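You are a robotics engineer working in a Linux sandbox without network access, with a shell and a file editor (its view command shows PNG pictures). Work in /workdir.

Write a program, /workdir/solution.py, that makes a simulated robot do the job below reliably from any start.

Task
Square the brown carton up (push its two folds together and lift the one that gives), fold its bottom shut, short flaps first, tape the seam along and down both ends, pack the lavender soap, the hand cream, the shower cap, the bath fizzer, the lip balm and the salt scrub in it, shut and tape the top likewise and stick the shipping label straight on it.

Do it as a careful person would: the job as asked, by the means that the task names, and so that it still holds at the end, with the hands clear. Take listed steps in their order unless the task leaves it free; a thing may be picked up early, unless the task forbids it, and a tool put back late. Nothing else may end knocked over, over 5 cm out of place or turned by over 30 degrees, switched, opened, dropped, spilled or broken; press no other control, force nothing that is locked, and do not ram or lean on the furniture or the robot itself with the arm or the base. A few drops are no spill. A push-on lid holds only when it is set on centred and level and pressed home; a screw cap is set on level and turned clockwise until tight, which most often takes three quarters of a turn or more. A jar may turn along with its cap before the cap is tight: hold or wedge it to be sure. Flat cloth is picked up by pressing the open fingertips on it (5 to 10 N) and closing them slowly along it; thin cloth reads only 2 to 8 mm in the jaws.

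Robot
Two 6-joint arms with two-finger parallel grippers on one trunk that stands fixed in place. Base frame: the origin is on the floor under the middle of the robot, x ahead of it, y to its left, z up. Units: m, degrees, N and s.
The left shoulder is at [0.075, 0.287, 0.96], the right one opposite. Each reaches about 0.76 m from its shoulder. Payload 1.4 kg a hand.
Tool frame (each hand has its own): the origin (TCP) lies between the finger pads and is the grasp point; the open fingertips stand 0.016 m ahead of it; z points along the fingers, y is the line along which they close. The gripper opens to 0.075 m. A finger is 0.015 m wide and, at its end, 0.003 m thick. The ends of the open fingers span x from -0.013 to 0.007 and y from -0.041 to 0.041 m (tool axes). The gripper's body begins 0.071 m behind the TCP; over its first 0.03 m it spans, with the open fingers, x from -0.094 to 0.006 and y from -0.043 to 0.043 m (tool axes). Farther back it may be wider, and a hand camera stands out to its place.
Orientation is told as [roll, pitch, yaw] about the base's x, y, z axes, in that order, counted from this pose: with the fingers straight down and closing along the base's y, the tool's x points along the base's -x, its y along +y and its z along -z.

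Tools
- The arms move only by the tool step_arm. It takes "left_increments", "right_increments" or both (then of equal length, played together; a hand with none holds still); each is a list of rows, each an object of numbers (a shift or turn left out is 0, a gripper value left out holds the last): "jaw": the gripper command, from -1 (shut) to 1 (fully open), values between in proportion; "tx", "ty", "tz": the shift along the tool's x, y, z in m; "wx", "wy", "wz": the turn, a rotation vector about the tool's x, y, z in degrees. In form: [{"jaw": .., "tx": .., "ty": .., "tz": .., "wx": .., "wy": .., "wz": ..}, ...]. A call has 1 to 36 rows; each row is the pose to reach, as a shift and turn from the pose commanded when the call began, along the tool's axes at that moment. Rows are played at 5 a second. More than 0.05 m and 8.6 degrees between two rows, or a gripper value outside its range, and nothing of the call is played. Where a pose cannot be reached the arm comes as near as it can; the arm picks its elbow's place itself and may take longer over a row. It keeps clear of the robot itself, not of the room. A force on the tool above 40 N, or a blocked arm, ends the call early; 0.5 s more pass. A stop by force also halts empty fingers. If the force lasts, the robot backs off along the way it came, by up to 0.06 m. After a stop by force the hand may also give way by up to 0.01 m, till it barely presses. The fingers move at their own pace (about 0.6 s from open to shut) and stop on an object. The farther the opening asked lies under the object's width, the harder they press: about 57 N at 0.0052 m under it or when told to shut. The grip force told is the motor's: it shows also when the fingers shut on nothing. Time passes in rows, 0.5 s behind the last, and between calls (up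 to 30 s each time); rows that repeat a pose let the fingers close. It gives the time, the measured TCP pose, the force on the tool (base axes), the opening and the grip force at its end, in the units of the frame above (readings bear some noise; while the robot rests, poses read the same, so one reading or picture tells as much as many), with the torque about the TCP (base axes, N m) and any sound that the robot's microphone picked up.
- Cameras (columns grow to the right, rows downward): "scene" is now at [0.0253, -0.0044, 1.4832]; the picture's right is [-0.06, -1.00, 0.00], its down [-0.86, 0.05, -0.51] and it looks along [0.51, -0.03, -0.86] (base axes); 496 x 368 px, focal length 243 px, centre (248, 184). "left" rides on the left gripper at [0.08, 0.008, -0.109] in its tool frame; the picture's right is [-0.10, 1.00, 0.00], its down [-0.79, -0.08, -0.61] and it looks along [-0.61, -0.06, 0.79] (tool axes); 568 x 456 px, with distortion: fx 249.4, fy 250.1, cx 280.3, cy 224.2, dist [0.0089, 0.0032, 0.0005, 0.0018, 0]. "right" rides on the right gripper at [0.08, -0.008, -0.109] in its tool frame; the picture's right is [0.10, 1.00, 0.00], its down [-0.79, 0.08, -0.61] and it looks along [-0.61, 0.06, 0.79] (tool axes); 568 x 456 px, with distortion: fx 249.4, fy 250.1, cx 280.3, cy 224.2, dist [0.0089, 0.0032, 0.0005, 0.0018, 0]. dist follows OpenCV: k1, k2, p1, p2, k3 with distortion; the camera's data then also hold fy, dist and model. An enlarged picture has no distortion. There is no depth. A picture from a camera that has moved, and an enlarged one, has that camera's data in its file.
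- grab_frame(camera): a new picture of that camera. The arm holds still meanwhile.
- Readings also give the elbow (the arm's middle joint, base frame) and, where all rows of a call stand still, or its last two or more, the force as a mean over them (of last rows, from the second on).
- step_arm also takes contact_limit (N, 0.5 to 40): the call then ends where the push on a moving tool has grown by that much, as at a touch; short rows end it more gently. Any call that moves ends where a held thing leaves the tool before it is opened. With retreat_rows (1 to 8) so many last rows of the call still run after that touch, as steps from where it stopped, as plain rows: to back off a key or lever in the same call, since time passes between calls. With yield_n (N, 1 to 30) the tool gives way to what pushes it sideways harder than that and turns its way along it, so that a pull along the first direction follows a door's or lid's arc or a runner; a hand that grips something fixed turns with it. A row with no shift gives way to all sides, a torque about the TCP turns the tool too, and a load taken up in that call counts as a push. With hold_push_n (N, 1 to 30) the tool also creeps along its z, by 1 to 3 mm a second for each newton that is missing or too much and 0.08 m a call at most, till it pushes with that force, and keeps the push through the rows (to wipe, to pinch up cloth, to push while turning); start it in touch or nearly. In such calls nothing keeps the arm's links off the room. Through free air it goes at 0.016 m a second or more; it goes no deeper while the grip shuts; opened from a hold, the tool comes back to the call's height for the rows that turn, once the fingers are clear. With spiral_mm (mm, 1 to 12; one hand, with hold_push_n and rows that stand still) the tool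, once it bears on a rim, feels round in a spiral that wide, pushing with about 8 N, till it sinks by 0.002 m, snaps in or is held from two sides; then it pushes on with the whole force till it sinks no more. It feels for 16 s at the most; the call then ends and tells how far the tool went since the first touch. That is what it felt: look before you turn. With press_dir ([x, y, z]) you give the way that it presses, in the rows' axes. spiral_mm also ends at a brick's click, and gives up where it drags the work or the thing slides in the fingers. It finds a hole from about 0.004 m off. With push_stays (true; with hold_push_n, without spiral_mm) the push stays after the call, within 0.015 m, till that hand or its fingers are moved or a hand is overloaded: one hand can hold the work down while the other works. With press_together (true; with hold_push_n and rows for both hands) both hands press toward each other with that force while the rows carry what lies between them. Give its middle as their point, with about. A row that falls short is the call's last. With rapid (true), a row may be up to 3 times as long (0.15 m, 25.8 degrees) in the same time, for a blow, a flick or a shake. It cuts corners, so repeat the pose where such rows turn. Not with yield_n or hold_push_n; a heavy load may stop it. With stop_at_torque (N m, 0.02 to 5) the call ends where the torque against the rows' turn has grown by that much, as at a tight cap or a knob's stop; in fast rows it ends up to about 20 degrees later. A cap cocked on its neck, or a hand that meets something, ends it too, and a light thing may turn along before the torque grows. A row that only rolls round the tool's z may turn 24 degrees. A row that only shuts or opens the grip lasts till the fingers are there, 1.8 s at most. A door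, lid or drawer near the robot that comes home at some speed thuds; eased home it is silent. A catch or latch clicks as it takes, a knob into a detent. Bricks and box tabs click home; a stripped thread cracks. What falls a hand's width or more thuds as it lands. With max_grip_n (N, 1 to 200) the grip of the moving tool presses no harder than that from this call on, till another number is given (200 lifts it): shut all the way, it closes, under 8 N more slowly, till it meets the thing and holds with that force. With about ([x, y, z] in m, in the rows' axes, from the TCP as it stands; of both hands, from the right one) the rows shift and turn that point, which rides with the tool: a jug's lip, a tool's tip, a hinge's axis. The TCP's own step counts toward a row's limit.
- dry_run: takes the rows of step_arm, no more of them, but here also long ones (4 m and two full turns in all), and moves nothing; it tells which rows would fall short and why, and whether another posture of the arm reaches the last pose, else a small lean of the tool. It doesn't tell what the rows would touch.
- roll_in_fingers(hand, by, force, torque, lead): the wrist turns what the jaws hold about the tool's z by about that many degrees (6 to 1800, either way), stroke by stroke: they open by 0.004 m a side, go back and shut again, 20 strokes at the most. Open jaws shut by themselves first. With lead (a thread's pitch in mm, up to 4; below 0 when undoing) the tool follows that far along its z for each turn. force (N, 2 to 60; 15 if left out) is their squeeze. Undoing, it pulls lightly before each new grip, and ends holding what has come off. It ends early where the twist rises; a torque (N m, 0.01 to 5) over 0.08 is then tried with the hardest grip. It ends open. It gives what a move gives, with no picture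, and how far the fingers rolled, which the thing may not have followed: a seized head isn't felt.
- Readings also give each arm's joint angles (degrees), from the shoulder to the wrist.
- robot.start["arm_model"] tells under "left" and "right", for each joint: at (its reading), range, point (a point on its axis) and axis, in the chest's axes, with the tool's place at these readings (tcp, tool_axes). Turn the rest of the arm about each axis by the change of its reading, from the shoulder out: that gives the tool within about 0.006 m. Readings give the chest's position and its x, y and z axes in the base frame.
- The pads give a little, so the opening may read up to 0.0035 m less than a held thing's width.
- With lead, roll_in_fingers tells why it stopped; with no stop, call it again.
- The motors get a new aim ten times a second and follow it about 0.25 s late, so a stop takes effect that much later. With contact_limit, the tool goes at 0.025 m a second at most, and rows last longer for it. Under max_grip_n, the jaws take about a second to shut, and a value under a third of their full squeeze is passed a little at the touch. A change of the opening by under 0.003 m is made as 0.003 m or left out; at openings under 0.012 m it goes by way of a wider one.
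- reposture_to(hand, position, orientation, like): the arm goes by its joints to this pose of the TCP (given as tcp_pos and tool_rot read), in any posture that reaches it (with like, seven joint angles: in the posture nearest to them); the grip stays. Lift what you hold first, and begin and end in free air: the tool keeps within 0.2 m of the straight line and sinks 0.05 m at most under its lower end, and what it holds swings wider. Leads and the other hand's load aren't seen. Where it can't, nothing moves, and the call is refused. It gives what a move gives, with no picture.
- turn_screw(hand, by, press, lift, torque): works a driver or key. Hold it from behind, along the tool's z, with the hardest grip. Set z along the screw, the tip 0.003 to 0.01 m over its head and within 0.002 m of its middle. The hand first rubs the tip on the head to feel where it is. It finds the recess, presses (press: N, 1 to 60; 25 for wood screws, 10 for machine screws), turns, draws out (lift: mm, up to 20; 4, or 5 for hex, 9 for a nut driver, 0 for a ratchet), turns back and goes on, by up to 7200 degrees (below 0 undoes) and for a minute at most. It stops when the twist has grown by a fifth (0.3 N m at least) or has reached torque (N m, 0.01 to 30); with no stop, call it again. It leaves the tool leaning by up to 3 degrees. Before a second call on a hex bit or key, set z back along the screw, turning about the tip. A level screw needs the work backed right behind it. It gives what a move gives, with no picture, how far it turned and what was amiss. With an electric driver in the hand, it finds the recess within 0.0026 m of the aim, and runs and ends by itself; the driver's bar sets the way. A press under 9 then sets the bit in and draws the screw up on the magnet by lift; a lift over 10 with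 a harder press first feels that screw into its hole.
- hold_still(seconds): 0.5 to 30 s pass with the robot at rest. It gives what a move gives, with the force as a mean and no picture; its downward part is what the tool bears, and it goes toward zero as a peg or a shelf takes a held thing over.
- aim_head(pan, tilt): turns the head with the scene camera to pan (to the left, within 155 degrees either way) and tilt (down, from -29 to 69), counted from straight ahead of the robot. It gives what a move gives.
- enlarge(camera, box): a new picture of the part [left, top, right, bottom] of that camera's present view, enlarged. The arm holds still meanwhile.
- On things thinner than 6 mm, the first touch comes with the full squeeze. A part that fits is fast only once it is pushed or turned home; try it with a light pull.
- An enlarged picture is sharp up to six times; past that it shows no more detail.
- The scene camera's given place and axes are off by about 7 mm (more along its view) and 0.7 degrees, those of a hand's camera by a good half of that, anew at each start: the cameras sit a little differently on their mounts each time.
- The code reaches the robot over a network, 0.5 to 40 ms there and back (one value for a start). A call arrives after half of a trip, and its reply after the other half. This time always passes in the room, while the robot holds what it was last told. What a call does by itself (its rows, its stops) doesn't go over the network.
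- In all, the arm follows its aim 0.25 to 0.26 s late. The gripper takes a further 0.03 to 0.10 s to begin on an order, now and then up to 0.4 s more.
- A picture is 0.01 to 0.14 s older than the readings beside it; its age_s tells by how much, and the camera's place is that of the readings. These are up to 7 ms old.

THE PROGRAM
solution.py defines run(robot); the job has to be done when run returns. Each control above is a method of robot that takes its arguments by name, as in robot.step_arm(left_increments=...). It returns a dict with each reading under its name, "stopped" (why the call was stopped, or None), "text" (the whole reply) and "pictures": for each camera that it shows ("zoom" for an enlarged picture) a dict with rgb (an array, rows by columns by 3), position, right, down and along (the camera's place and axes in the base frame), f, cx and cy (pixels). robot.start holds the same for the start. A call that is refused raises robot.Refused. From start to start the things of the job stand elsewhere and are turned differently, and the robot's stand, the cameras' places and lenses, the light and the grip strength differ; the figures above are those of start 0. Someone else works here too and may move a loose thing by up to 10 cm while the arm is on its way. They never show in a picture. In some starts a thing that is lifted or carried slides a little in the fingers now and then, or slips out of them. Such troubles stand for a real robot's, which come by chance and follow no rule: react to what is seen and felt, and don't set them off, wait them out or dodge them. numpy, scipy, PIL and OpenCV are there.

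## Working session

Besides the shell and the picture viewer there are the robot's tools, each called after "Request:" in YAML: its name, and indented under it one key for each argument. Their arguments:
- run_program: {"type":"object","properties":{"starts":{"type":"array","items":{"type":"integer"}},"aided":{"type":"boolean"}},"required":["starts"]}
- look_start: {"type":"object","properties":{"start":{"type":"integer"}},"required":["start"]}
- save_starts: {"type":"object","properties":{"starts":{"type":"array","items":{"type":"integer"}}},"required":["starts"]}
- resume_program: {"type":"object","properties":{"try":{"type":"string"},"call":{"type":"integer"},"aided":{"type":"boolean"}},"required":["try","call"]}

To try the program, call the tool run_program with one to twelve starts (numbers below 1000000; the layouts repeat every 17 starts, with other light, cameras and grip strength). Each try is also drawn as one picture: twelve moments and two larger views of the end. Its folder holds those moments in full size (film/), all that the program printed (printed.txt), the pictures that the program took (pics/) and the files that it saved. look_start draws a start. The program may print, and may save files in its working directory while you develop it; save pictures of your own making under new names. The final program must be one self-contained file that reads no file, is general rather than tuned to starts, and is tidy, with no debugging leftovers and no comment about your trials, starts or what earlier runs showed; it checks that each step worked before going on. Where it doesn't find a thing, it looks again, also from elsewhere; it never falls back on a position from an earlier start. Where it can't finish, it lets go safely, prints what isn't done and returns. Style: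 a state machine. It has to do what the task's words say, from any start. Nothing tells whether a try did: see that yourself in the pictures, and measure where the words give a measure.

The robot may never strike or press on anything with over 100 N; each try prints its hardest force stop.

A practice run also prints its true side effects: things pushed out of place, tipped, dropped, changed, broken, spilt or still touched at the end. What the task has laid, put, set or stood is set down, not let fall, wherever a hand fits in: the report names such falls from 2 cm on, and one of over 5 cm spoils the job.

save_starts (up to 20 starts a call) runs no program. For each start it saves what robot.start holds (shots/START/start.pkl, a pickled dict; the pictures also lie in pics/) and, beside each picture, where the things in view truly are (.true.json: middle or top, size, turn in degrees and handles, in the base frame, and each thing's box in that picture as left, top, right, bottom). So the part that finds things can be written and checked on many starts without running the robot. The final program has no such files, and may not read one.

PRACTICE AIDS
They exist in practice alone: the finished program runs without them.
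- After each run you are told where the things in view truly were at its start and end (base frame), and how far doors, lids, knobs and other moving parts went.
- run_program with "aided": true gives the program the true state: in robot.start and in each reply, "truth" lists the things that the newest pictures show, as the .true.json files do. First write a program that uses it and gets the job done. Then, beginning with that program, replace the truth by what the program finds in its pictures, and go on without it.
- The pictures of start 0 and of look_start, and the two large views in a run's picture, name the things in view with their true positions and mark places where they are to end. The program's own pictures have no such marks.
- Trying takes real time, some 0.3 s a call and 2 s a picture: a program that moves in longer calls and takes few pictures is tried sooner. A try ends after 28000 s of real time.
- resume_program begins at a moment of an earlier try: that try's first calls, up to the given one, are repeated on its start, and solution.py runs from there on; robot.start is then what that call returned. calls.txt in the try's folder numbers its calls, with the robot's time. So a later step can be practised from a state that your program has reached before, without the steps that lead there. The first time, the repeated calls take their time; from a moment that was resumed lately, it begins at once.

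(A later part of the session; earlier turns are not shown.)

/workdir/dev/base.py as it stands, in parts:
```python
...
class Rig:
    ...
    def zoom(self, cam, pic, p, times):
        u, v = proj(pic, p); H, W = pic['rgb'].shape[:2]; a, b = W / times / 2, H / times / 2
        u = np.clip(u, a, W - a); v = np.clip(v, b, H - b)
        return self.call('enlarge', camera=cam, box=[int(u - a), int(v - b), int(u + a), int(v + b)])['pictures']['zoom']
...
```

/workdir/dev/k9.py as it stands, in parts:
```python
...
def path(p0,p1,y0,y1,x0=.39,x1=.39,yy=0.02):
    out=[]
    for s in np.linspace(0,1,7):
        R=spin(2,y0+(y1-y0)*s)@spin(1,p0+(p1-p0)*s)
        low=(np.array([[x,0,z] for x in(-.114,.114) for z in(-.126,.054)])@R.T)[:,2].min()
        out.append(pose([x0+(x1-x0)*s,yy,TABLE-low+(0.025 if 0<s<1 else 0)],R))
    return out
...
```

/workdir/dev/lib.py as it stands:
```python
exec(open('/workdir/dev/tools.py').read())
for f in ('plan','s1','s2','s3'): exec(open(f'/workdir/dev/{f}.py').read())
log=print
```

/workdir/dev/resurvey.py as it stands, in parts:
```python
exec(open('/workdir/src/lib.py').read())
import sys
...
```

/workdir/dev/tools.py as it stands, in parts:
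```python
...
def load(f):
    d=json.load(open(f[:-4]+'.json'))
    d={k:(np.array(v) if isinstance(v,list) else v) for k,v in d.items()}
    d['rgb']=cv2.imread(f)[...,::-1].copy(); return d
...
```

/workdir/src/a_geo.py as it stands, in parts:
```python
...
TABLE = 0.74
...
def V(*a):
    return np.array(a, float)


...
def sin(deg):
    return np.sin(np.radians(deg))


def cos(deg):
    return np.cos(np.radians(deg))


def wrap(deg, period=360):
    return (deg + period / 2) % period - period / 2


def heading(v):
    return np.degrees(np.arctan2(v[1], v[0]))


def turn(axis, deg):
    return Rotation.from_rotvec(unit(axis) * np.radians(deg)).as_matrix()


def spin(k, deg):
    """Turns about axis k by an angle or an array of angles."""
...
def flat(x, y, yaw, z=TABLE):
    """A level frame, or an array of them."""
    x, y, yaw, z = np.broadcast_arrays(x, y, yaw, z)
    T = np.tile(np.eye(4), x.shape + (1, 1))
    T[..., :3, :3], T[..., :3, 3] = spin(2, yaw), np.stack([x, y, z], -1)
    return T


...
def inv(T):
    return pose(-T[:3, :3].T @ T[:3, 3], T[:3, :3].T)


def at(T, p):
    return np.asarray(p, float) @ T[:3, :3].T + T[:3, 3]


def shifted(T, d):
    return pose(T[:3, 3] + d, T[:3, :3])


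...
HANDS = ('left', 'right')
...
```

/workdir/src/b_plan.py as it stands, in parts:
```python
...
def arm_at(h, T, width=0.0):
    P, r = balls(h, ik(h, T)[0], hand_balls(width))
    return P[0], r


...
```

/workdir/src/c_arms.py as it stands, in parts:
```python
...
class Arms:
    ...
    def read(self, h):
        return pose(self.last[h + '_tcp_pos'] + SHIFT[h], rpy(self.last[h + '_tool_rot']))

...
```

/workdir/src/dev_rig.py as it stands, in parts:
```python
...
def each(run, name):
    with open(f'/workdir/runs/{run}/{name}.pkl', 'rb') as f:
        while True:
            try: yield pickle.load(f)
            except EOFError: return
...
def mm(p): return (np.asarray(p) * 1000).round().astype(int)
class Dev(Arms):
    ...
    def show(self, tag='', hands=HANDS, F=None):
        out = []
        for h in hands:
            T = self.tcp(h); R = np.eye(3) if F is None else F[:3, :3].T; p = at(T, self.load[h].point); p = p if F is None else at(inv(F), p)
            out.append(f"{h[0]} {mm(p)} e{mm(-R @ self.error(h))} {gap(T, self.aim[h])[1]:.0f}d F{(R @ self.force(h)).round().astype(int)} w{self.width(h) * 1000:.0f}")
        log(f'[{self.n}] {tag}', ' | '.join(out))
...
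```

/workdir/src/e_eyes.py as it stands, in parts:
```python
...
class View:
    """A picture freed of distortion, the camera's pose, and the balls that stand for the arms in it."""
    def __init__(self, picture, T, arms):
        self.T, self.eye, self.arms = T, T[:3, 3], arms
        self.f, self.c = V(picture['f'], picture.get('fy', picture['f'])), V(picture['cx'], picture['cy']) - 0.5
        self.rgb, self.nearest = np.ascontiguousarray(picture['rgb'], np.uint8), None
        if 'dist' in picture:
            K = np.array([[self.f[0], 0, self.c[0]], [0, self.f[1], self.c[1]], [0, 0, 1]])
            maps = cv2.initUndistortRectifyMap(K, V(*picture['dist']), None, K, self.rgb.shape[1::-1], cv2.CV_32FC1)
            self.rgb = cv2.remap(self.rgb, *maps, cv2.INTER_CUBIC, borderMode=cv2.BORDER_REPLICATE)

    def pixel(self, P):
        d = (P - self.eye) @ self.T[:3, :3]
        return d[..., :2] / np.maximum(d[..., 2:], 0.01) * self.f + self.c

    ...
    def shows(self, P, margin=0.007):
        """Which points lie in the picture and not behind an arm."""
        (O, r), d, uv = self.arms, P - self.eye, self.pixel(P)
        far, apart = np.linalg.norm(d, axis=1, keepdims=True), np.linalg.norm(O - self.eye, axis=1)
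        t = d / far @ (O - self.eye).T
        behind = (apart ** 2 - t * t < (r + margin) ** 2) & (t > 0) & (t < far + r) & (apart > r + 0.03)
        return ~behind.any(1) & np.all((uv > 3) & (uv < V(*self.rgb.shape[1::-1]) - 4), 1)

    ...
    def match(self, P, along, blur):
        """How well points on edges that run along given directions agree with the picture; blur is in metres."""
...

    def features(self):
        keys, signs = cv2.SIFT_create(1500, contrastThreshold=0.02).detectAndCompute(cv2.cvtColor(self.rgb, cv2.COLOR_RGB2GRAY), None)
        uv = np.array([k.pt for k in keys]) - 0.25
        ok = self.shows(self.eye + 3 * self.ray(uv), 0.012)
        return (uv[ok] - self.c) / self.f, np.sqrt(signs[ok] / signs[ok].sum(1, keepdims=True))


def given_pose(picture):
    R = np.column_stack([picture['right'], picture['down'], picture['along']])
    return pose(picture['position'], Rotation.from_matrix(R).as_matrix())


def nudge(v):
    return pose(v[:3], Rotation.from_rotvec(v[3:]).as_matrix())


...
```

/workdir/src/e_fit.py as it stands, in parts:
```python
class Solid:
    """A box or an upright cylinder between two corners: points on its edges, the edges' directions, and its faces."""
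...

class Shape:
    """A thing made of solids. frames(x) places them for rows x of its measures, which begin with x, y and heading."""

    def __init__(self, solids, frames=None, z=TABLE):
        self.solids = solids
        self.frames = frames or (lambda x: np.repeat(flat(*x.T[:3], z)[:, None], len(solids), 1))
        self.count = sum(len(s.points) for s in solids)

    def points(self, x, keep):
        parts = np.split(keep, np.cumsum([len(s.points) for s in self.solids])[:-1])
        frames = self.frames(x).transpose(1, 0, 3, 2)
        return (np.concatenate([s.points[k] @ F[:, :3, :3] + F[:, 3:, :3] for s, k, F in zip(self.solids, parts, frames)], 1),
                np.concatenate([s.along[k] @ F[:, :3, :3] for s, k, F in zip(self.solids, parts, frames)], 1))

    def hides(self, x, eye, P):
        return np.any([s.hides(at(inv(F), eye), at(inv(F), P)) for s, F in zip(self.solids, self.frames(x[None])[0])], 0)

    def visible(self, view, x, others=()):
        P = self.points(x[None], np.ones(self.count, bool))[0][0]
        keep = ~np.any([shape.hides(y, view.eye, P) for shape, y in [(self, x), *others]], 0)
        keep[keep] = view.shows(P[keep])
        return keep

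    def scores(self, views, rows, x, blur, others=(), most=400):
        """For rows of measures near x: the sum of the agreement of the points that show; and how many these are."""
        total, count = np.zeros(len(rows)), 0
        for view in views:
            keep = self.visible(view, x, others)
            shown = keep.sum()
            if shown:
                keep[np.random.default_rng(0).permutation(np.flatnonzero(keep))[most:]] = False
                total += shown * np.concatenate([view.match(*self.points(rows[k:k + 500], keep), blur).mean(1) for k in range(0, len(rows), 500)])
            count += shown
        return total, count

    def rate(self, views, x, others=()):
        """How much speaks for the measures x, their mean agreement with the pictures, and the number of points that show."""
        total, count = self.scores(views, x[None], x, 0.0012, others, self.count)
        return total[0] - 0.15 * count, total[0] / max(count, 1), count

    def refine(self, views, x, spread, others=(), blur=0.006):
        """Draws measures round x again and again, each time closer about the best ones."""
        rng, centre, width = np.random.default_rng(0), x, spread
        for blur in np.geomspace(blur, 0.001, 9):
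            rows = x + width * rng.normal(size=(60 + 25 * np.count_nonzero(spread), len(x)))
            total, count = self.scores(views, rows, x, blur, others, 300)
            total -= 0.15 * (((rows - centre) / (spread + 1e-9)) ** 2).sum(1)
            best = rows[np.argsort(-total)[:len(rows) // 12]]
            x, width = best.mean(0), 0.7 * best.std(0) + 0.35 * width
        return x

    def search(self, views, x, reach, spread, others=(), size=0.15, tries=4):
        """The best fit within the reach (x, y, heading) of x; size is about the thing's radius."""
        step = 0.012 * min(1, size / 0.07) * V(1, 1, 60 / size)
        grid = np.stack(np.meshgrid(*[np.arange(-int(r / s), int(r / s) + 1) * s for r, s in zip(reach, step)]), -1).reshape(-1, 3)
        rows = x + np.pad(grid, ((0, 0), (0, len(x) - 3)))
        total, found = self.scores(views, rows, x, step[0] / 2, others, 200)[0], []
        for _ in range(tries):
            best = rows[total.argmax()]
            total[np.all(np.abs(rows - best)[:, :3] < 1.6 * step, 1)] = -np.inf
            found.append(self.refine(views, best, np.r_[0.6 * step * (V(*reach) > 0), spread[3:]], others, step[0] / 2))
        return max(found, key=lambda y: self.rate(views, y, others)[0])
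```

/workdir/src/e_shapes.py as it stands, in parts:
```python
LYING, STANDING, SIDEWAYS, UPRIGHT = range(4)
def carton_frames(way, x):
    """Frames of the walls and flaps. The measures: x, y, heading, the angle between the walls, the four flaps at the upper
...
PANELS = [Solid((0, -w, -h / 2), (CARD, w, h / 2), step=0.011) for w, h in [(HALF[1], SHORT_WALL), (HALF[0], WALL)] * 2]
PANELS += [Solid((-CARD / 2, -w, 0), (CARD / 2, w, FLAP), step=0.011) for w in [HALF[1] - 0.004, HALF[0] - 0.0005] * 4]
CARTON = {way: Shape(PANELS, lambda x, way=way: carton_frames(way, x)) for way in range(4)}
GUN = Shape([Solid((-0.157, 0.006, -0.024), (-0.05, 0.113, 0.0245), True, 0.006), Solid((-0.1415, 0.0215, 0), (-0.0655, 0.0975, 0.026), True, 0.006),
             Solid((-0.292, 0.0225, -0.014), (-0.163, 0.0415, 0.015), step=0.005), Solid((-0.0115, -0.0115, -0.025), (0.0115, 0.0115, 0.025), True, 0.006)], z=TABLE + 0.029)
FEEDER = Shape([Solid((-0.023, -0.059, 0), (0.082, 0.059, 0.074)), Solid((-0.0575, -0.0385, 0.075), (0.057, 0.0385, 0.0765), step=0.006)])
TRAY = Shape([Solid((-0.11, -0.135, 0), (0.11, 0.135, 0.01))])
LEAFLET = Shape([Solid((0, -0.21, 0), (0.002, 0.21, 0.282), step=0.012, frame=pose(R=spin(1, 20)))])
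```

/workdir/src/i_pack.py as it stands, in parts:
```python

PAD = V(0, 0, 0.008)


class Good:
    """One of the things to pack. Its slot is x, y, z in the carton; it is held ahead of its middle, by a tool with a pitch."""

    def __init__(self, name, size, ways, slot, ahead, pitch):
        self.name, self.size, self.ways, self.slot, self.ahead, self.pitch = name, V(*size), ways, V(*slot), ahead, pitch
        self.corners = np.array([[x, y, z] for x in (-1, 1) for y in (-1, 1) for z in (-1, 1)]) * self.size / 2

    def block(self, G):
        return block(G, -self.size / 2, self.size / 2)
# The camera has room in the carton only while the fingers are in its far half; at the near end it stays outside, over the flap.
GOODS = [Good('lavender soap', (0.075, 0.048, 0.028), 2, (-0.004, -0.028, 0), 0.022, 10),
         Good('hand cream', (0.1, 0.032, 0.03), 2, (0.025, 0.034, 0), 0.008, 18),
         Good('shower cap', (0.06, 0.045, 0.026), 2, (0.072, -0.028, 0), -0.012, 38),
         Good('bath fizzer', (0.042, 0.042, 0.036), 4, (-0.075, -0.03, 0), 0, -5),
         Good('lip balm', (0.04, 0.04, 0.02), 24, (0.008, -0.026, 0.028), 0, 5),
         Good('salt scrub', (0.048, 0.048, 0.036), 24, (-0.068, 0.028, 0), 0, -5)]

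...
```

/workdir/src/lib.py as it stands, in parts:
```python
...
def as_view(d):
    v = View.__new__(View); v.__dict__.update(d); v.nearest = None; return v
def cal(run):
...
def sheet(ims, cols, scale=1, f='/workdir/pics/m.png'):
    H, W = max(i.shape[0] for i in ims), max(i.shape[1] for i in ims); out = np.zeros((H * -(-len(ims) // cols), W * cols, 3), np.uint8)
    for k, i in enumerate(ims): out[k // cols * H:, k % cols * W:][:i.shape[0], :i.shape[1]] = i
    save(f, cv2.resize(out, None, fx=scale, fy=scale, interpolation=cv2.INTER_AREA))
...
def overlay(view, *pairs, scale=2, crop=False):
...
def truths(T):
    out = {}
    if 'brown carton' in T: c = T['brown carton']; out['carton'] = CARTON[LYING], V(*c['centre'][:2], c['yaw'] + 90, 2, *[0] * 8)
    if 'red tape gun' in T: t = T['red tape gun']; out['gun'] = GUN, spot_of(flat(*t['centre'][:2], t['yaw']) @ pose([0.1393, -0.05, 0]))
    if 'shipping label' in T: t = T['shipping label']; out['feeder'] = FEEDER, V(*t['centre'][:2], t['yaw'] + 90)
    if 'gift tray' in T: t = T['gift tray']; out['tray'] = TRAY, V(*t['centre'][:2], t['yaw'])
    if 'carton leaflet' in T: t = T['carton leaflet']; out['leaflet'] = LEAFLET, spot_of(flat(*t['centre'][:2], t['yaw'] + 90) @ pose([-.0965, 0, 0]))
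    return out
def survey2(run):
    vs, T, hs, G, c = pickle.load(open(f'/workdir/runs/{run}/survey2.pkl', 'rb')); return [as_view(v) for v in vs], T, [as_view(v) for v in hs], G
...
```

```bash
cd /workdir; python3 - <<'E'
p='/workdir/src/e_eyes.py'; s=open(p).read()
s=s.replace('''    def features(self):''','''    def tinted(self, P, paint, blur):
        """How much the picture has of a paint (hue, least saturation) round the points."""
        key = paint, max(1, round(blur * self.f[0] / np.linalg.norm(P.reshape(-1, 3)[0] - self.eye)))
        if key not in self.tints:
            hue, saturation, light = cv2.cvtColor(self.rgb.astype(np.float32), cv2.COLOR_RGB2HSV).transpose(2, 0, 1)
            tint = np.clip((saturation - paint[1]) / 0.1, 0, 1) * np.exp(-(wrap(hue - paint[0]) / 24) ** 4) * (light > 35)
            self.tints[key] = cv2.GaussianBlur(tint, (0, 0), key[1])
        u, v = np.moveaxis(np.clip(self.pixel(P) + 0.5, 0, V(*self.rgb.shape[1::-1]) - 1).astype(int), -1, 0)
        return self.tints[key][v, u]

    def features(self):''')
s=s.replace("self.rgb, self.nearest = np.ascontiguousarray(picture['rgb'], np.uint8), None","self.rgb, self.nearest, self.tints = np.ascontiguousarray(picture['rgb'], np.uint8), None, {}")
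open(p,'w').write(s)
p='/workdir/src/lib.py'; s=open(p).read()
s=s.replace("v.nearest = None; return v","v.nearest = None; v.tints = {}; return v")
open(p,'w').write(s)
p='/workdir/src/e_fit.py'; s=open(p).read()
a=s.index("class Shape:")
s=s[:a]+'''class Shape:
    """A thing made of solids. frames(x) places them for rows x of its measures, which begin with x, y and heading.

    Its size is about its radius; the paint, if it has a telling one, is a hue and the least saturation."""

    def __init__(self, solids, size, paint=None, frames=None, z=TABLE):
        self.solids, self.size, self.paint, self.z = solids, size, paint, z
        self.frames = frames or (lambda x: np.repeat(flat(*x.T[:3], z + x[:, 3:].sum(1))[:, None], len(solids), 1))
        self.count = sum(len(s.points) for s in solids)

    def points(self, x, keep=None):
        parts = np.split(np.ones(self.count, bool) if keep is None else keep, np.cumsum([len(s.points) for s in self.solids])[:-1])
        frames = self.frames(x).transpose(1, 0, 3, 2)
        return (np.concatenate([s.points[k] @ F[:, :3, :3] + F[:, 3:, :3] for s, k, F in zip(self.solids, parts, frames)], 1),
                np.concatenate([s.along[k] @ F[:, :3, :3] for s, k, F in zip(self.solids, parts, frames)], 1))

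    def middle(self, x):
        return self.points(x[None])[0][0].mean(0)

    def hides(self, x, eye, P):
        return np.any([s.hides(at(inv(F), eye), at(inv(F), P)) for s, F in zip(self.solids, self.frames(x[None])[0])], 0)

    def visible(self, view, x, others=()):
        P = self.points(x[None])[0][0]
        keep = ~np.any([shape.hides(y, view.eye, P) for shape, y in [(self, x), *others]], 0)
        keep[keep] = view.shows(P[keep])
        return keep

    def agreement(self, view, rows, keep, blur):
        P, along = self.points(rows, keep)
        edges = view.match(P, along, blur).mean(1)
        if self.paint is None:
            return edges
        return 0.75 * edges + 0.5 * np.minimum(view.tinted(P + 0.15 * (P.mean(1, keepdims=True) - P), self.paint, blur).mean(1), 0.5)

    def scores(self, views, rows, x, blur, others=(), most=400):
        """For rows of measures near x: the sum of the agreement of the points that show; and how many these are."""
        total, count = np.zeros(len(rows)), 0
        for view in views:
            keep = self.visible(view, x, others)
            shown = keep.sum()
            if shown:
                keep[np.random.default_rng(0).permutation(np.flatnonzero(keep))[most:]] = False
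                total += shown * np.concatenate([self.agreement(view, rows[k:k + 500], keep, blur) for k in range(0, len(rows), 500)])
            count += shown
        return total, count

    def rate(self, views, x, others=()):
        """How much speaks for the measures x, their mean agreement with the pictures, and the number of points that show."""
        total, count = self.scores(views, x[None], x, 0.0012, others, self.count)
        return total[0] - 0.15 * count, total[0] / max(count, 1), count

    def refine(self, views, x, spread, others=(), blur=0.006):
        """Draws measures round x again and again, each time closer about the best ones."""
        rng, centre, width = np.random.default_rng(0), x, spread
        for blur in np.geomspace(blur, 0.001, 9):
            rows = x + width * rng.normal(size=(60 + 25 * np.count_nonzero(spread), len(x)))
            total, count = self.scores(views, rows, x, blur, others, 300)
            total -= 0.15 * (((rows - centre) / (spread + 1e-9)) ** 2).sum(1)
            best = rows[np.argsort(-total)[:len(rows) // 12]]
            x, width = best.mean(0), 0.7 * best.std(0) + 0.35 * width
        return x

    def search(self, views, x, reach, spread=(), others=(), tries=4):
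        """The best fit within the reach (x, y, heading) of x; the spread is that of its further measures."""
        step = 0.012 * min(1, self.size / 0.06) * V(1, 1, 70 / self.size)
        xs, ys, turns = (np.arange(-int(r / s), int(r / s) + 1) * s for r, s in zip(reach, step))
        moves, middle = np.stack(np.meshgrid(xs, ys, 0), -1).reshape(-1, 3), self.middle(x)
        if self.paint and len(moves) > 200:
            moves = moves[np.argsort(-sum(view.tinted(middle + moves, self.paint, self.size / 2) for view in views))[:200]]
        blind = [view.without_arms() for view in views] if max(reach[:2]) > 0.05 else views
        groups = []
        for group in np.array_split(turns, 1 + int(reach[2] / 15)):
            rows = x + np.pad((moves[:, None] + group[:, None] * Z).reshape(-1, 3), ((0, 0), (0, len(x) - 3)))
            total, count = self.scores(blind, rows, np.r_[x[:2], x[2] + group.mean(), x[3:]], step[0] / 2, others if blind is views else (), 130)
            groups.append((rows, total / max(count, 1)))
        (rows, total), found = map(np.concatenate, zip(*groups)), []
        for _ in range(min(tries, len(rows))):
            best = rows[total.argmax()]
            total[np.all(np.abs(rows - best)[:, :3] < 1.6 * step, 1)] = -np.inf
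            found.append(self.refine(views, best, np.r_[0.6 * step * (V(*reach) > 0), spread, np.zeros(len(x))][:len(x)], others, step[0] / 2))
        return max(found, key=lambda y: self.rate(views, y, others)[0])


'''
s=s.replace('''        blind = [view.without_arms() for view in views] if max(reach[:2]) > 0.05 else views
        groups = []
''','''        groups, wide = [], max(reach[:2]) > 0.05
''').replace("self.scores(blind, rows, np.r_[x[:2], x[2] + group.mean(), x[3:]], step[0] / 2, others if blind is views else (), 130)",
"self.scores(views, rows, np.r_[x[:2], x[2] + group.mean(), x[3:]], step[0] / 2, None if wide else others, 130)")
s=s.replace('''        P = self.points(x[None])[0][0]
        keep = ~np.any([shape.hides(y, view.eye, P) for shape, y in [(self, x), *others]], 0)
        keep[keep] = view.shows(P[keep])
        return keep
''','''        """The points that show past the arms and the other things; with None for these, all that face the camera."""
        P = self.points(x[None])[0][0]
        keep = ~np.any([shape.hides(y, view.eye, P) for shape, y in [(self, x), *(others or ())]], 0)
        if others is not None:
            keep[keep] = view.shows(P[keep])
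        return keep
''')
open(p,'w').write(s)
p='/workdir/src/e_shapes.py'; s=open(p).read()
s=s.replace("Shape(PANELS, lambda x, way=way: carton_frames(way, x))","Shape(PANELS, 0.15, frames=lambda x, way=way: carton_frames(way, x))")
s=s.replace("True, 0.006)], z=TABLE + 0.029)","True, 0.006)],\n            0.2, (355, 0.28), z=TABLE + 0.029)").replace("step=0.006)])\nTRAY","step=0.006)], 0.08)\nTRAY")
s=s.replace("0.135, 0.01))])","0.135, 0.01))], 0.15)").replace("spin(1, 20)))])","spin(1, 20)))], 0.2)")
open(p,'w').write(s)
p='/workdir/src/i_pack.py'; s=open(p).read()
s=s.replace("def __init__(self, name, size, ways, slot, ahead, pitch):","def __init__(self, name, paint, size, ways, slot, ahead, pitch):")
s=s.replace("* self.size / 2\n","* self.size / 2\n        self.shape = Shape([Solid(-self.size / 2, self.size / 2, ways > 4, 0.004)], size[0] / 2 + 0.005, paint, z=TRAY_FLOOR + size[2] / 2)\n",1)
for n,c in (('lavender soap','(270, 0.17)'),('hand cream','(345, 0.15)'),('shower cap','(220, 0.22)'),('bath fizzer','(18, 0.6)'),('lip balm','(118, 0.12)'),('salt scrub','(177, 0.2)')):
    s=s.replace(f"Good('{n}', ",f"Good('{n}', {c}, ")
s=s.replace("PAD = V(0, 0, 0.008)","PAD = V(0, 0, 0.008)\nTRAY_FLOOR = TABLE + 0.004")
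open(p,'w').write(s)
E
cat > /tmp/t12.py <<'E'
exec(open('/workdir/src/lib.py').read())
import time
START={'gun':(GUN,V(.55,.45,0),(.2,.25,35),()),'feeder':(FEEDER,V(.57,.3,0),(.2,.25,35),()),'carton':(CARTON[LYING],V(.4,.15,0,2,*[0]*8),(.18,.22,38),()),'tray':(TRAY,V(.43,-.3,0),(.18,.18,90),()),'leaflet':(LEAFLET,V(.72,0,0),(.15,.2,20),())}
for r in ('071_start4','071_start7','071_start2','070_start0','070_start3','071_start11'):
    vs,T,hs,G=survey2(r); tr=truths(T); out=[]
    for n,(shape,x,reach,sp) in START.items():
        t=time.time(); y=shape.search([vs[0]],x,reach,sp); e=(y-tr[n][1]) if n in tr else y*0
        out.append(f'{n} {mm(e[:2])} {wrap(e[2],180):.0f} r{shape.rate([vs[0]],y)[1]:.2f} {time.time()-t:.1f}s')
        if n=='tray': tray=y
    print(r,*out,sep='|'); out=[]; others=[]
    for g in sorted(GOODS,key=lambda g:g.name=='lip balm'):
        t=time.time(); y=g.shape.search([vs[3]],V(*tray[:2],0),(.22,.22,180/g.ways*(g.ways<9)),(),others); k=T[g.name]; rt=g.shape.rate([vs[3]],y,others)[1]; others.append((g.shape,y))
        out.append(f"{g.name.split()[1]} {mm(y[:2]-k['centre'][:2])} {wrap(y[2]-k['yaw'],360/g.ways)*(g.ways<9):.0f} r{rt:.2f} {time.time()-t:.1f}s")
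    print('   ',*out,sep='|')
E
python3 /tmp/t12.py
```

```text
071_start4|gun [0 1] -1 r0.84 0.7s|feeder [-1  2] -1 r0.87 0.3s|carton [1 1] -1 r0.70 0.7s|tray [1 2] 1 r0.82 0.6s|leaflet [3 2] 0 r0.59 0.3s
   |soap [0 1] 1 r0.72 0.5s|cream [0 2] 0 r0.73 0.2s|cap [0 2] 1 r0.89 0.2s|fizzer [0 2] 0 r0.86 0.2s|scrub [1 0] 0 r0.80 0.2s|balm [1 1] 0 r0.69 0.2s
071_start7|gun [-1 -2] -0 r0.84 0.6s|feeder [-3 -2] -0 r0.85 0.3s|carton [ 1 -3] -0 r0.64 0.7s|tray [-1 -2] 0 r0.77 0.6s|leaflet [0 0] 0 r0.73 0.2s
   |soap [ 0 -1] 1 r0.89 0.5s|cream [-1 -1] 0 r0.87 0.2s|cap [ 0 -1] 0 r0.90 0.2s|fizzer [ 0 -1] 1 r0.83 0.2s|scrub [1 1] 0 r0.71 0.2s|balm [0 0] 0 r0.68 0.2s
071_start2|gun [-1 -5] -1 r0.81 0.6s|feeder [-4 -4] -0 r0.85 0.3s|carton [-4  1] 0 r0.76 0.6s|tray [-2 -1] -0 r0.70 0.6s|leaflet [-7 -2] 1 r0.56 0.2s
   |soap [-1  0] 0 r0.91 0.5s|cream [ 0 -1] 0 r0.92 0.2s|cap [ 0 -1] 0 r0.80 0.2s|fizzer [-2  0] 0 r0.85 0.2s|scrub [-2  0] 0 r0.81 0.2s|balm [-1 -1] 0 r0.64 0.2s
070_start0|gun [-4 -1] -1 r0.87 0.7s|feeder [-5  0] -1 r0.88 0.3s|carton [-5  3] 1 r0.63 0.7s|tray [-3  0] 0 r0.77 0.6s|leaflet [0 0] 0 r0.69 0.2s
   |soap [-5  1] 1 r0.90 0.5s|cream [-4  1] 0 r0.88 0.2s|cap [-2  0] 1 r0.90 0.2s|fizzer [-2  0] 1 r0.87 0.2s|scrub [-3  0] -0 r0.77 0.2s|balm [-3  0] -0 r0.70 0.2s
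070_start3|gun [-13  14] 3 r0.56 0.7s|feeder [-4  1] -1 r0.87 0.3s|carton [-1  2] -0 r0.78 0.7s|tray [0 1] 1 r0.81 0.6s|leaflet [44 -6] 0 r0.64 0.2s
   |soap [-1  1] 1 r0.89 0.5s|cream [-1  1] 0 r0.76 0.3s|cap [-1  1] 1 r0.94 0.2s|fizzer [ 0 -1] 1 r0.77 0.2s|scrub [0 1] 0 r0.86 0.2s|balm [-1  0] 0 r0.66 0.2s
071_start11|gun [0 0] -1 r0.87 0.7s|feeder [-2  0] 0 r0.88 0.3s|carton [0 2] -1 r0.54 0.7s|tray [ 2 -1] 0 r0.78 0.7s|leaflet [1 0] 0 r0.55 0.3s
   |soap [ 1 -1] 1 r0.91 0.5s|cream [1 0] 0 r0.86 0.2s|cap [1 0] 1 r0.81 0.2s|fizzer [1 1] 0 r0.91 0.2s|scrub [1 0] 0 r0.84 0.2s|balm [1 0] 0 r0.69 0.1s
```

```bash
cd /workdir; cat > /tmp/t13.py <<'E'
exec(open('/workdir/src/lib.py').read())
for r in sorted(os.listdir('runs')):
    if r.endswith('start11') and int(r[:3])>=20 and os.path.exists(f'runs/{r}/truth.pkl'):
        tr=list(each(r,'truth')); z=[n for n,k,_ in tr if k=='enlarge']; print(r[:3],len(z),(z[0],z[-1]) if z else '',len(glob.glob(f'runs/{r}/pics/*zoom.png')),'S' if os.path.exists(f'runs/{r}/states.pkl') else '',end=' ; ')
n,k,T=list(each('047_start11','truth'))[-1]
print(n,k,sorted(os.listdir('runs/047_start11/pics'))[-4:])
for t in T:
    if 'brown' in t['name']: print({a:b for a,b in t.items() if a not in('box','boxes')})
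E
python3 /tmp/t13.py; cat dev/s1.py dev/s2.py
```

```text
020 7 (22, 35) 8  ; 021 7 (22, 35) 8  ; 022 5 (36, 46) 6  ; 023 9 (36, 58) 10  ; 024 5 (48, 62) 6  ; 025 1 (48, 48) 2  ; 026 0  0  ; 027 9 (48, 68) 10  ; 029 4 (72, 78) 5  ; 030 10 (69, 87) 11  ; 031 10 (91, 115) 11  ; 033 10 (90, 114) 11  ; 034 2 (70, 72) 2  ; 035 4 (4, 7) 4  ; 037 11 (68, 115) 11  ; 038 13 (68, 116) 13  ; 039 7 (120, 146) 8  ; 040 7 (68, 94) 7  ; 041 12 (68, 113) 12  ; 042 21 (68, 156) 21  ; 043 24 (68, 151) 24  ; 044 11 (68, 107) 11  ; 045 21 (97, 166) 21 S ; 046 25 (130, 190) 26 S ; 047 12 (130, 188) 13 S ; 048 9 (177, 233) 10 S ; 049 12 (242, 290) 13 S ; 050 6 (248, 281) 7 S ; 051 2 (277, 284) 3 S ; 052 2 (292, 296) 3 S ; 053 19 (292, 334) 20 S ; 054 10 (295, 352) 11 S ; 055 15 (298, 342) 15 S ; 056 20 (298, 356) 20 S ; 057 19 (298, 380) 19 S ; 058 13 (286, 341) 14 S ; 060 13 (359, 468) 14 S ; 061 26 (479, 600) 27 S ; 062 3 (602, 663) 4 S ; 063 11 (602, 637) 12 S ; 066 2 (247, 263) 3 S ; 067 3 (602, 663) 4 S ; 068 4 (676, 682) 5 S ; 069 1 (711, 711) 1 S ; 070 10 (5, 51) 10 S ; 071 10 (5, 51) 10 S ; 188 enlarge ['217_zoom.json', '217_zoom.png', '226_zoom.json', '226_zoom.png']
{'name': 'brown carton', 'centre': [0.343, 0.089, 0.864], 'size': [0.22, 0.101, 0.004], 'yaw': -144.0, 'tilt': 90, 'foot_top_z': [0.814, 0.915]}
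{'name': 'brown carton inside', 'top': [0.388, 0.027, 0.909], 'size': [0.208, 0.138], 'yaw': -144.0}
{'name': 'brown carton right bottom flap', 'centre': [0.327, -0.018, 0.911], 'handles': [[0.338, 0.019, 0.911]], 'moves': 'turns', 'axis': [-0.57, 0.83, -0.01], 'pivot': [0.296, -0.039, 0.911], 'now': 90.0, 'shut_open': [90.0, 0.0]}
{'name': 'brown carton front bottom flap', 'centre': [0.365, 0.059, 0.915], 'handles': [[0.411, 0.056, 0.915]], 'moves': 'turns', 'axis': [0.81, 0.59, 0.0], 'pivot': [0.343, 0.09, 0.915], 'now': 90.3, 'shut_open': [90.0, 0.0]}
{'name': 'brown carton back bottom flap', 'centre': [0.407, -0.006, 0.918], 'handles': [[0.361, -0.003, 0.919]], 'moves': 'turns', 'axis': [-0.81, -0.59, 0.0], 'pivot': [0.43, -0.037, 0.916], 'now': 86.7, 'shut_open': [90.0, 0.0]}
{'name': 'brown carton left bottom flap', 'centre': [0.445, 0.07, 0.911], 'handles': [[0.434, 0.034, 0.912]], 'moves': 'turns', 'axis': [0.57, -0.83, 0.01], 'pivot': [0.477, 0.092, 0.912], 'now': 90.0, 'shut_open': [90.0, 0.0]}
{'name': 'brown carton right wall', 'centre': [0.296, -0.04, 0.865], 'moves': 'turns', 'axis': [0.0, 0.0, 1.0], 'pivot': [0.255, 0.023, 0.864], 'now': 88.4, 'shut_open': [90.0, 0.0]}
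{'name': 'brown carton back wall', 'centre': [0.43, -0.037, 0.865], 'moves': 'turns', 'axis': [0.0, 0.0, 1.0], 'pivot': [0.34, -0.1, 0.865], 'now': 91.6, 'shut_open': [90.0, 0.0]}
{'name': 'brown carton left wall', 'centre': [0.477, 0.092, 0.865], 'moves': 'turns', 'axis': [0.0, 0.0, 1.0], 'pivot': [0.518, 0.029, 0.865], 'now': 88.4, 'shut_open': [90.0, 0.0]}
{'name': 'brown carton front top flap', 'centre': [0.349, 0.081, 0.777], 'handles': [[0.354, 0.075, 0.748]], 'moves': 'turns', 'axis': [-0.81, -0.59, 0.0], 'pivot': [0.343, 0.089, 0.814], 'now': 14.8, 'shut_open': [90.0, 0.0]}
{'name': 'brown carton right top flap', 'centre': [0.296, -0.04, 0.78], 'handles': [[0.296, -0.04, 0.75]], 'moves': 'turns', 'axis': [0.57, -0.83, 0.01], 'pivot': [0.296, -0.04, 0.818], 'now': -0.0, 'shut_open': [90.0, 0.0]}

def tip(p, R, side=0.0):
    """Tool pose whose fingertip (or the one at tool y = side) is at p."""
    return pose(np.asarray(p, float) - R @ V(0, side, 0.016), R)
def tip_of(T, side=0.0): return at(T, [0, side, 0.016])
def carton_frame(g):
    t = g.truth['brown carton']; c = t['centre']
    return pose([c[0], c[1], TABLE], turn(Z, t['yaw'] + 90))
def touch(g, h, d, dist, limit=4):
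    r = g.go(**{h: shifted(g.cmd[h], np.asarray(d) * dist)}, v=0.02, contact_limit=limit)
    return bool(r['stopped'])
def park(g):
    g.call('aim_head', pan=0, tilt=55)
    g.swing(PARK['left'], PARK['right'])
def drag(g, C, D):
    spots = {'left': V(0, 0.08, 0.008), 'right': V(0, -0.13, 0.012)}
    def hands(F, up): return [tip(at(F, spots[h]) + Z * up, F[:3, :3] @ turn(X, -30 * SIDE[h]) @ turn(Y, -10) @ R0) for h in HANDS]
    g.swing(*hands(C, 0.12), jaws={h: -1 for h in HANDS})
    g.go(*hands(C, 0.012))
    drop = {}
    for h, T in zip(HANDS, hands(C, 0)):
        touch(g, h, -Z, 0.025, 3); drop[h] = g.tcp(h)[:3, 3] - T[:3, 3]
    g.show('pressed')
    pull = [unit(b[:3, 3] - a[:3, 3] + 1e-9) for a, b in zip(hands(C, 0), hands(D, 0))]
    way = [[loaded(h, shifted(T, drop[h]), 3 * d - 6 * Z) for h, T, d in zip(HANDS, hands(blend(C, D, s), 0), pull)] for s in np.linspace(0, 1, 5)]
    both(g, way, v=0.06, w=15, rest=1); g.show('dragged')
    g.go(*[shifted(T, drop[h]) for h, T in zip(HANDS, hands(D, 0.004))], v=0.03)
    g.go(*hands(D, 0.08))
def lean(C, deg): return axes(turn(C[:3, 0], deg) @ -Z, x=-C[:3, 0])
def corner(th):
    t = np.radians(th)
    return V(0, -0.11 - 0.15 * np.cos(t), 0.0035 + 0.15 * np.sin(t))
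def square(g, C, shift, F0=30):
    ex, ey = C[:3, 0], C[:3, 1]
    def L(y, z): return tip(at(C, [0, y, z]), lean(C, -35))
    def Rt(y, z, deg=5): return tip(at(C, [0, y, z]), lean(C, deg))
    def where(h): return at(inv(C), tip_of(g.tcp(h)))
    g.go(L(0.128, 0.07), Rt(-0.28, 0.07), jaws={'left': -1, 'right': -1})
    g.go(L(0.128, 0.012), Rt(-0.28, 0.012), v=0.1)
    z0 = {}
    for h in HANDS:
        touch(g, h, -Z, 0.025); z0[h] = where(h)[2]
    log('table', z0)
    zl, zr = z0['left'] + 0.0015, z0['right'] + 0.004
    cl, cr = zl, zr
    g.go(L(0.125, cl + 0.006), Rt(-0.277, cr + 0.006), v=0.05)
    for k in range(3):
        g.go(L(0.125 - 0.004 * k, cl), Rt(-0.277 + 0.004 * k, cr), v=0.05)
        cl += 0.7 * (zl - where('left')[2]); cr += 0.7 * (zr - where('right')[2])
    g.go(L(0.108, cl), Rt(-0.26, cr), v=0.03, rest=1); log('in', where('left'), where('right'), g.force('left'), g.force('right'))
    def stage(th, F, part=0, up=0, back=0):
        y = shift * part; t = np.radians(th)
        under = np.interp(th, [10, 50, 105, 135], [0.005, 0.012, 0.012, 0.026])
        p = corner(th) + turn(X, min(-12, 90 - th)) @ V(0, -np.interp(th, [0, 60], [0.002, 0.006]), -under)
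        A = tip(at(C, [0, 0.11 + y + up * 0.4 + back, cl + up]), lean(C, -35 - 25 * part)); B = Rt(p[1] + y, p[2] + cr - 0.004)
        return loaded('left', A, -ey * F - Z * F * 0.05), loaded('right', B, ey * F - Z * np.interp(th, [5, 90, 135], [0, 3, 4]))
    for seq in (((2, F0),), ((5, F0), (9, F0 * 0.9), (15, 20)), ((25, 14), (40, 10), (55, 7), (70, 6, 0, 0.002), (85, 5, 0, 0.012)), ((92, 5, 0.5, 0.015), (100, 4, 1, 0.015)), ((110, 4, 1, 0.015, 0.003), (118, 3, 1, 0.015, 0.006)), ((126, 2, 1, 0.015, 0.015), (136, 1, 1, 0.015, 0.03))):
        both(g, [stage(*s) for s in seq], v=0.06, rest=1); log(seq[-1], where('left'), where('right'), g.force('left'), g.force('right'))
        snap(g, at(C, [0, -0.03, 0.06]))
    g.go(None, [stage(t, 0, 1)[1] for t in (122, 110, 97, 85, 70)], v=0.08)
    g.go(shifted(g.cmd['left'], ey * 0.02 + Z * 0.08), shifted(g.cmd['right'], -ey * 0.04)); snap(g, at(C, [0, -0.03, 0.06]))
def fork(C, th, W=0.045, deg=22):
    t, l = np.radians(max(th, 90 - deg)), np.radians(deg)
    dy = W * np.cos(l) - 0.0035 / np.sin(t) + (W * np.sin(l) - 0.0035) / np.tan(t)
    return tip(at(C, corner(th) + V(0, dy, 0.0035)), lean(C, deg), W / 2)
def overbend(g, C, th0):
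    ey = C[:3, 1]; A = tip(at(C, [0, 0.115, 0.008]), lean(C, -40))
    F = fork(C, th0)
    g.go(shifted(A, ey * 0.02 + Z * 0.02), shifted(F, Z * 0.03 - ey * 0.015), jaws={'right': 0.045 / 0.0375 - 1})
    g.go([shifted(A, ey * 0.01), A], [shifted(F, Z * 0.003 - ey * 0.012), F], v=0.06); snap(g, at(C, [0, -0.03, 0.06]))
    def stage(th, H, N): return loaded('right', fork(C, th), ey * H - Z * N)
    g.go(None, [stage(t, 4, np.interp(t, [70, 100], [1, 7])) for t in np.linspace(th0 + 8, 104, 5)], v=0.08, rest=1); g.show('104'); snap(g, at(C, [0, -0.03, 0.06]))
    g.go([shifted(A, ey * 0.05 + Z * 0.03), shifted(A, ey * 0.12 + Z * 0.13)], v=0.12)
    g.go(None, [stage(t, 0, 7) for t in (112, 120, 128, 135)], v=0.06, rest=1); g.show('135'); snap(g, at(C, [0, -0.03, 0.06]))
    g.go(None, [stage(t, 0, n) for t, n in ((125, 3), (112, 3), (100, 2), (90, 0), (80, -6), (72, -12))], v=0.06); g.show('80')
    g.go(None, shifted(g.cmd['right'], Z * 0.04 - ey * 0.06)); snap(g, at(C, [0, -0.03, 0.06]))
def true_base(g):
    M = true_middle(g); th = np.radians(180 - g.truth['brown carton back wall']['now'])
    p = at(M, [0, 0.075 * np.cos(th), 0]); p[2] = TABLE
    return pose(p, M[:3, :3]), np.degrees(th)
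def true_frame(g):
    i = g.truth['brown carton inside']; C = pose([*i['top'][:2], TABLE], turn(Z, i['yaw'] + 90))
    return shifted(C, C[:3, 0] * 0.0445)
def true_middle(g):
    seen = {t['name'][13:]: t for t in g.fresh if t['name'].startswith('brown carton')}
    w = seen['back wall']; ex = -np.array(w['axis']); ex *= np.sign(ex[0]); th = np.radians(180 - w['now'])
    R = axes(Z, x=ex)
    return pose(np.array(w['centre']) + R @ V(0, 0.075 * np.cos(th), -0.075 * np.sin(th) - 0.00175), R)
def clasp(M, phase, off=0.0, force=0.0, slope=33):
    """Both tools with their open fingertips on the end walls of a carton whose middle is the frame M."""
    out = []
    for h in HANDS:
        s = SIDE[h]
        R = M[:3, :3] @ turn(Y, phase) @ axes([0, -s * np.cos(np.radians(slope)), -np.sin(np.radians(slope))], x=Z)
        T = tip(at(M, [0, s * (0.1155 + off), 0]), R)
        out.append(loaded(h, T, -s * force * M[:3, 1]) if force else T)
    return out
def both(g, way, **kw): return g.go([w[0] for w in way], [w[1] for w in way], **kw)
def quarter(g, A, B, sense=1, F=8):
    p0, p1 = (-55, 35)[::sense]
    g.swing(*clasp(shifted(A, Z * 0.08), p0, 0.05), jaws={h: 0.6 for h in HANDS})
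    both(g, [clasp(A, p0, 0.035), clasp(A, p0, 0.012)], v=0.1)
    off = -0.004
    for k in range(5):
        both(g, [clasp(A, p0, off, F)], v=0.03, rest=2)
        got = (g.force('left') - g.force('right')) @ A[:3, 1] / 2; log('off', off, got, np.linalg.norm(tip_of(g.tcp('left')) - tip_of(g.tcp('right'))))
        if got > F - 1.5: break
        off -= np.clip((F - got) * 0.0005, 0.002, 0.005)
    g.show('clasp'); snap(g, A[:3, 3])
    way = []
    for s in np.linspace(0, 1, 10):
        M = blend(A, B, s); M[2, 3] = TABLE + 0.17
        way.append(clasp(M, p0 + (p1 - p0) * s, off, F))
    both(g, way, v=0.1, w=30, rest=1); g.show('turned'); snap(g, B[:3, 3])
    both(g, [clasp(B, p1, off, F)], v=0.04, rest=1); g.show('down'); snap(g, B[:3, 3])
    both(g, [clasp(B, p1, off), clasp(B, p1, 0.04)], v=0.05); snap(g, B[:3, 3])

def tube(M): return [block(M, (-0.128, -0.13, -0.08), (0.128, 0.13, 0.08))]
def stand_up(g, M, th, S):
    """M: middle of the lying tube; S: frame on the table under the standing carton, x along the seam."""
    t = np.radians(th); h = 'right'
    W = M @ pose([0, -0.075 * np.cos(t), 0.075 * np.sin(t) + 0.00175])
    def G(depth, slope=0, up=0): return pose([-0.1255, -0.02, up], turn(Y, slope)) @ tip([depth, 0, 0], turn(Z, 10) @ axes(X, x=-Y))
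    travel(g, 'left', PARK['left'], tube(M))
    travel(g, h, W @ G(-0.03, 42, 0.008), tube(M), jaw=0.5)
    check(h, [W @ G(0.022, 42, 0.008)], width=0.056)
    g.go(None, W @ G(0.022, 42, 0.008), v=0.08, rest=1); g.show('in', [h]); snap(g, M[:3, 3])
    for w, up in ((0.04, 0.014), (0.025, 0.025), (0, 0.045)):
        g.go(None, W @ G(0.022, 42, up), v=0.03, jaws={h: w / 0.0375 - 1}, rest=2); g.show('grip', [h]); snap(g, M[:3, 3])
    E = S @ pose([0, -0.075 * np.sin(t) - 0.00175, 0.1255], np.column_stack([-Z, X, -Y]))
    A = W @ G(0.022, 42) @ inv(G(0.022)); way = []
    for s in np.linspace(0, 1, 7):
        U = blend(A, E, s)
        low = at(U, [[x, y, z] for x in (-0.126, 0.126) for y in (-0.11, 0.14) for z in (0, -0.155)])[:, 2].min()
        way.append(shifted(U, Z * (TABLE + 0.03 - low)) @ G(0.022))
    check(h, way)
    g.go(None, way[:3], v=0.1, w=35); snap(g, M[:3, 3])
    g.go(None, way[3:], v=0.12, w=35); snap(g, S[:3, 3] + Z * 0.12)
    g.go(None, E @ G(0.022), v=0.04, rest=1); g.show('down', [h]); snap(g, S[:3, 3] + Z * 0.12)
    g.grip(h, 0.03)
    g.go(None, E @ G(-0.02), v=0.08)
    travel(g, h, PARK[h], [block(S, (-0.13, -0.085, 0), (0.13, 0.085, 0.252))]); snap(g, S[:3, 3] + Z * 0.12)
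```

```bash
cd /workdir; cat >> src/lib.py <<'E'
HEAD11 = nudge(np.r_[V(10.7, -9, 15.7) / 1000, np.radians([-.73, .52, -.14])])
def true_carton(T, way):
    T = {t['name'][13:]: t for t in T if t['name'].startswith('brown carton')}
    def now(n, d=0): return T[n]['now'] if n in T else d
    th = now('left wall', now('right wall', 180 - now('back wall', 90))); c = T.get('')
    order = {STANDING: 'left front right back', UPRIGHT: 'right front left back', LYING: 'left back right front'}[way].split()
    ends = ('top', 'bottom') if way == UPRIGHT else ('bottom', 'top')
    fl = [now(f'{n} {e} flap', 90 * (way == UPRIGHT and e == 'bottom')) for e in ends for n in order]
    if way == LYING: return V(*c['centre'][:2], c['yaw'] + 90, th, *fl) if c else None
    if way == UPRIGHT and 'inside' in T: return V(*T['inside']['top'][:2], wrap(T['inside']['yaw'] - 30, 180) + 30, 90, *fl)
    if not c: return None
    R = turn(Z, c['yaw'] + 180 * (way == STANDING)); return V(*(V(*c['centre'][:2]) + (R @ V(-0.075 * cos(th), -0.075 * sin(th) - 0.00175, 0))[:2]), c['yaw'] + 180 * (way == STANDING), th, *fl)
def old_views(run):
    tr = [(n, T) for n, k, T in each(run, 'truth') if k == 'enlarge']; fs = sorted(glob.glob(f'/workdir/runs/{run}/pics/*zoom.png'))[-len(tr):]
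    st = {d['n']: d for d in each(run, 'states')} if os.path.exists(f'/workdir/runs/{run}/states.pkl') else {}
    for (n, T), f in zip(tr, fs):
        pic = load(f); arms = np.zeros((0, 3)), np.zeros(0)
        if n - 1 in st: arms = [np.concatenate(p) for p in zip(*[arm_at(h, shifted(st[n - 1]['aim'][h], V(.01, -.002, .004)), .03) for h in HANDS])]
        yield n, View(pic, given_pose(pic) @ HEAD11, arms), T
E
cat > /tmp/t14.py <<'E'
exec(open('/workdir/src/lib.py').read())
import time,sys
rng=np.random.default_rng(1); ims=[]
for run,way,step in (('045_start11',STANDING,3),('047_start11',STANDING,2),('061_start11',UPRIGHT,2)):
    for n,v,T in list(old_views(run))[::step]:
        x=true_carton(T,way)
        if x is None: continue
        sh=CARTON[way]; sp=V(.008,.008,3,3*(way==STANDING),12,12,12,12,0,0,0,0); x0=x+sp*rng.normal(size=12)*.9; x0[8:]=90*(way==UPRIGHT); t=time.time()
        y=sh.search([v],x0,(.02,.02,6),sp[3:],tries=3); e=y-x; r=sh.rate([v],y); r0=sh.rate([v],x)
        print(run[:3],n,mm(e[:2]),e[2:8].round().astype(int),x[3:8].round().astype(int),f'r{r[1]:.2f}/{r0[1]:.2f} n{r[2]} {time.time()-t:.1f}s'); ims.append(overlay(v,(sh,y),scale=1))
sheet(ims[::2][:12],4,.75)
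E
python3 /tmp/t14.py
```

```text
045 97 [ 7 -2] [ 0  0  3 -1  0  3] [88 67 -6  0 -8] r0.56/0.34 n517 0.7s
045 108 [ 5 -1] [ 0  0  1  1 -1  1] [87 67 -6  0 -7] r0.57/0.42 n513 0.7s
045 119 [4 0] [ 0 -1  0  3  2 -2] [ 89  67  -2  13 -11] r0.54/0.40 n352 0.6s
045 132 [ 3 -1] [  0  -1   0   2 -18  -1] [ 87  67  -2 128 -12] r0.54/0.42 n350 0.6s
045 144 [ 4 -1] [ 0  0 10  1 -6 -1] [ 87 104  -9 107 -12] r0.69/0.50 n337 0.7s
045 155 [ 3 -1] [0 0 4 1 1 0] [ 87 109  -9 111   5] r0.65/0.53 n287 0.6s
045 161 [ 5 -1] [ 0  0  4  2 -1  0] [86 67 -9 65 -2] r0.65/0.41 n274 0.6s
047 130 [ 4 -1] [  0   0   9   1 -21   0] [ 87  98   0 103 -10] r0.67/0.55 n306 0.6s
047 145 [ 4 -1] [ 2  0 -4 -1 -7  0] [88 86 -1 89 53] r0.71/0.39 n193 0.6s
047 151 [ 4 -1] [-1 -1  6  3 -6 -2] [88 83 -1 88 39] r0.61/0.46 n324 0.6s
047 164 [ 6 -3] [  0  -1  19  -2 -34   0] [90 85 31 85 31] r0.64/0.33 n471 0.7s
047 172 [5 0] [ 1 -1  4 -7 -5  0] [88 90 90 90 31] r0.70/0.41 n429 0.7s
047 180 [ 3 -1] [ 0 -1 -1 -4 -3 -1] [88 90 90 90 31] r0.70/0.46 n341 0.7s
061 479 [8 1] [ 1  0  2  0 -1  1] [90  0  1 -1  0] r0.63/0.37 n472 0.6s
061 486 [7 1] [1 0 1 0 0 1] [90 12  1 -1  0] r0.58/0.35 n406 0.6s
061 495 [8 1] [ 1  0  6 -1 -2  1] [90 87  1  0  0] r0.58/0.36 n414 0.7s
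061 501 [8 1] [ 1  0  2 -1 -1  1] [90 67  1 -1  0] r0.60/0.32 n413 0.6s
061 512 [6 0] [ 0  0 -1  0  6  1] [90 67  1  3  0] r0.51/0.32 n297 0.6s
061 519 [6 1] [0 0 0 1 2 0] [90 67  1 46  0] r0.58/0.32 n211 0.6s
061 528 [4 3] [  1   0   1 -23  -9   5] [ 90  67   1 133   0] r0.46/0.31 n274 0.7s
061 538 [8 2] [  0   0  21   8 -16   2] [90 95  1  0  0] r0.54/0.32 n241 0.6s
061 553 [4 2] [  2   0  -9   0 -10   1] [90 89 -1 86 57] r0.69/0.39 n194 0.5s
061 560 [5 2] [  2   0  17  -1 -13  13] [90 88 -1 84 42] r0.65/0.33 n199 0.5s
061 575 [4 0] [  1   0   1   5 -16   0] [90 87 53 88 41] r0.66/0.40 n312 0.6s
061 581 [4 1] [ 0  0  1  1 -9  0] [90 87 43 87 39] r0.70/0.51 n331 0.6s
061 596 [3 1] [ 1  0 -2 -2  7 10] [90 90 90 90 90] r0.86/0.76 n88 0.4s
```

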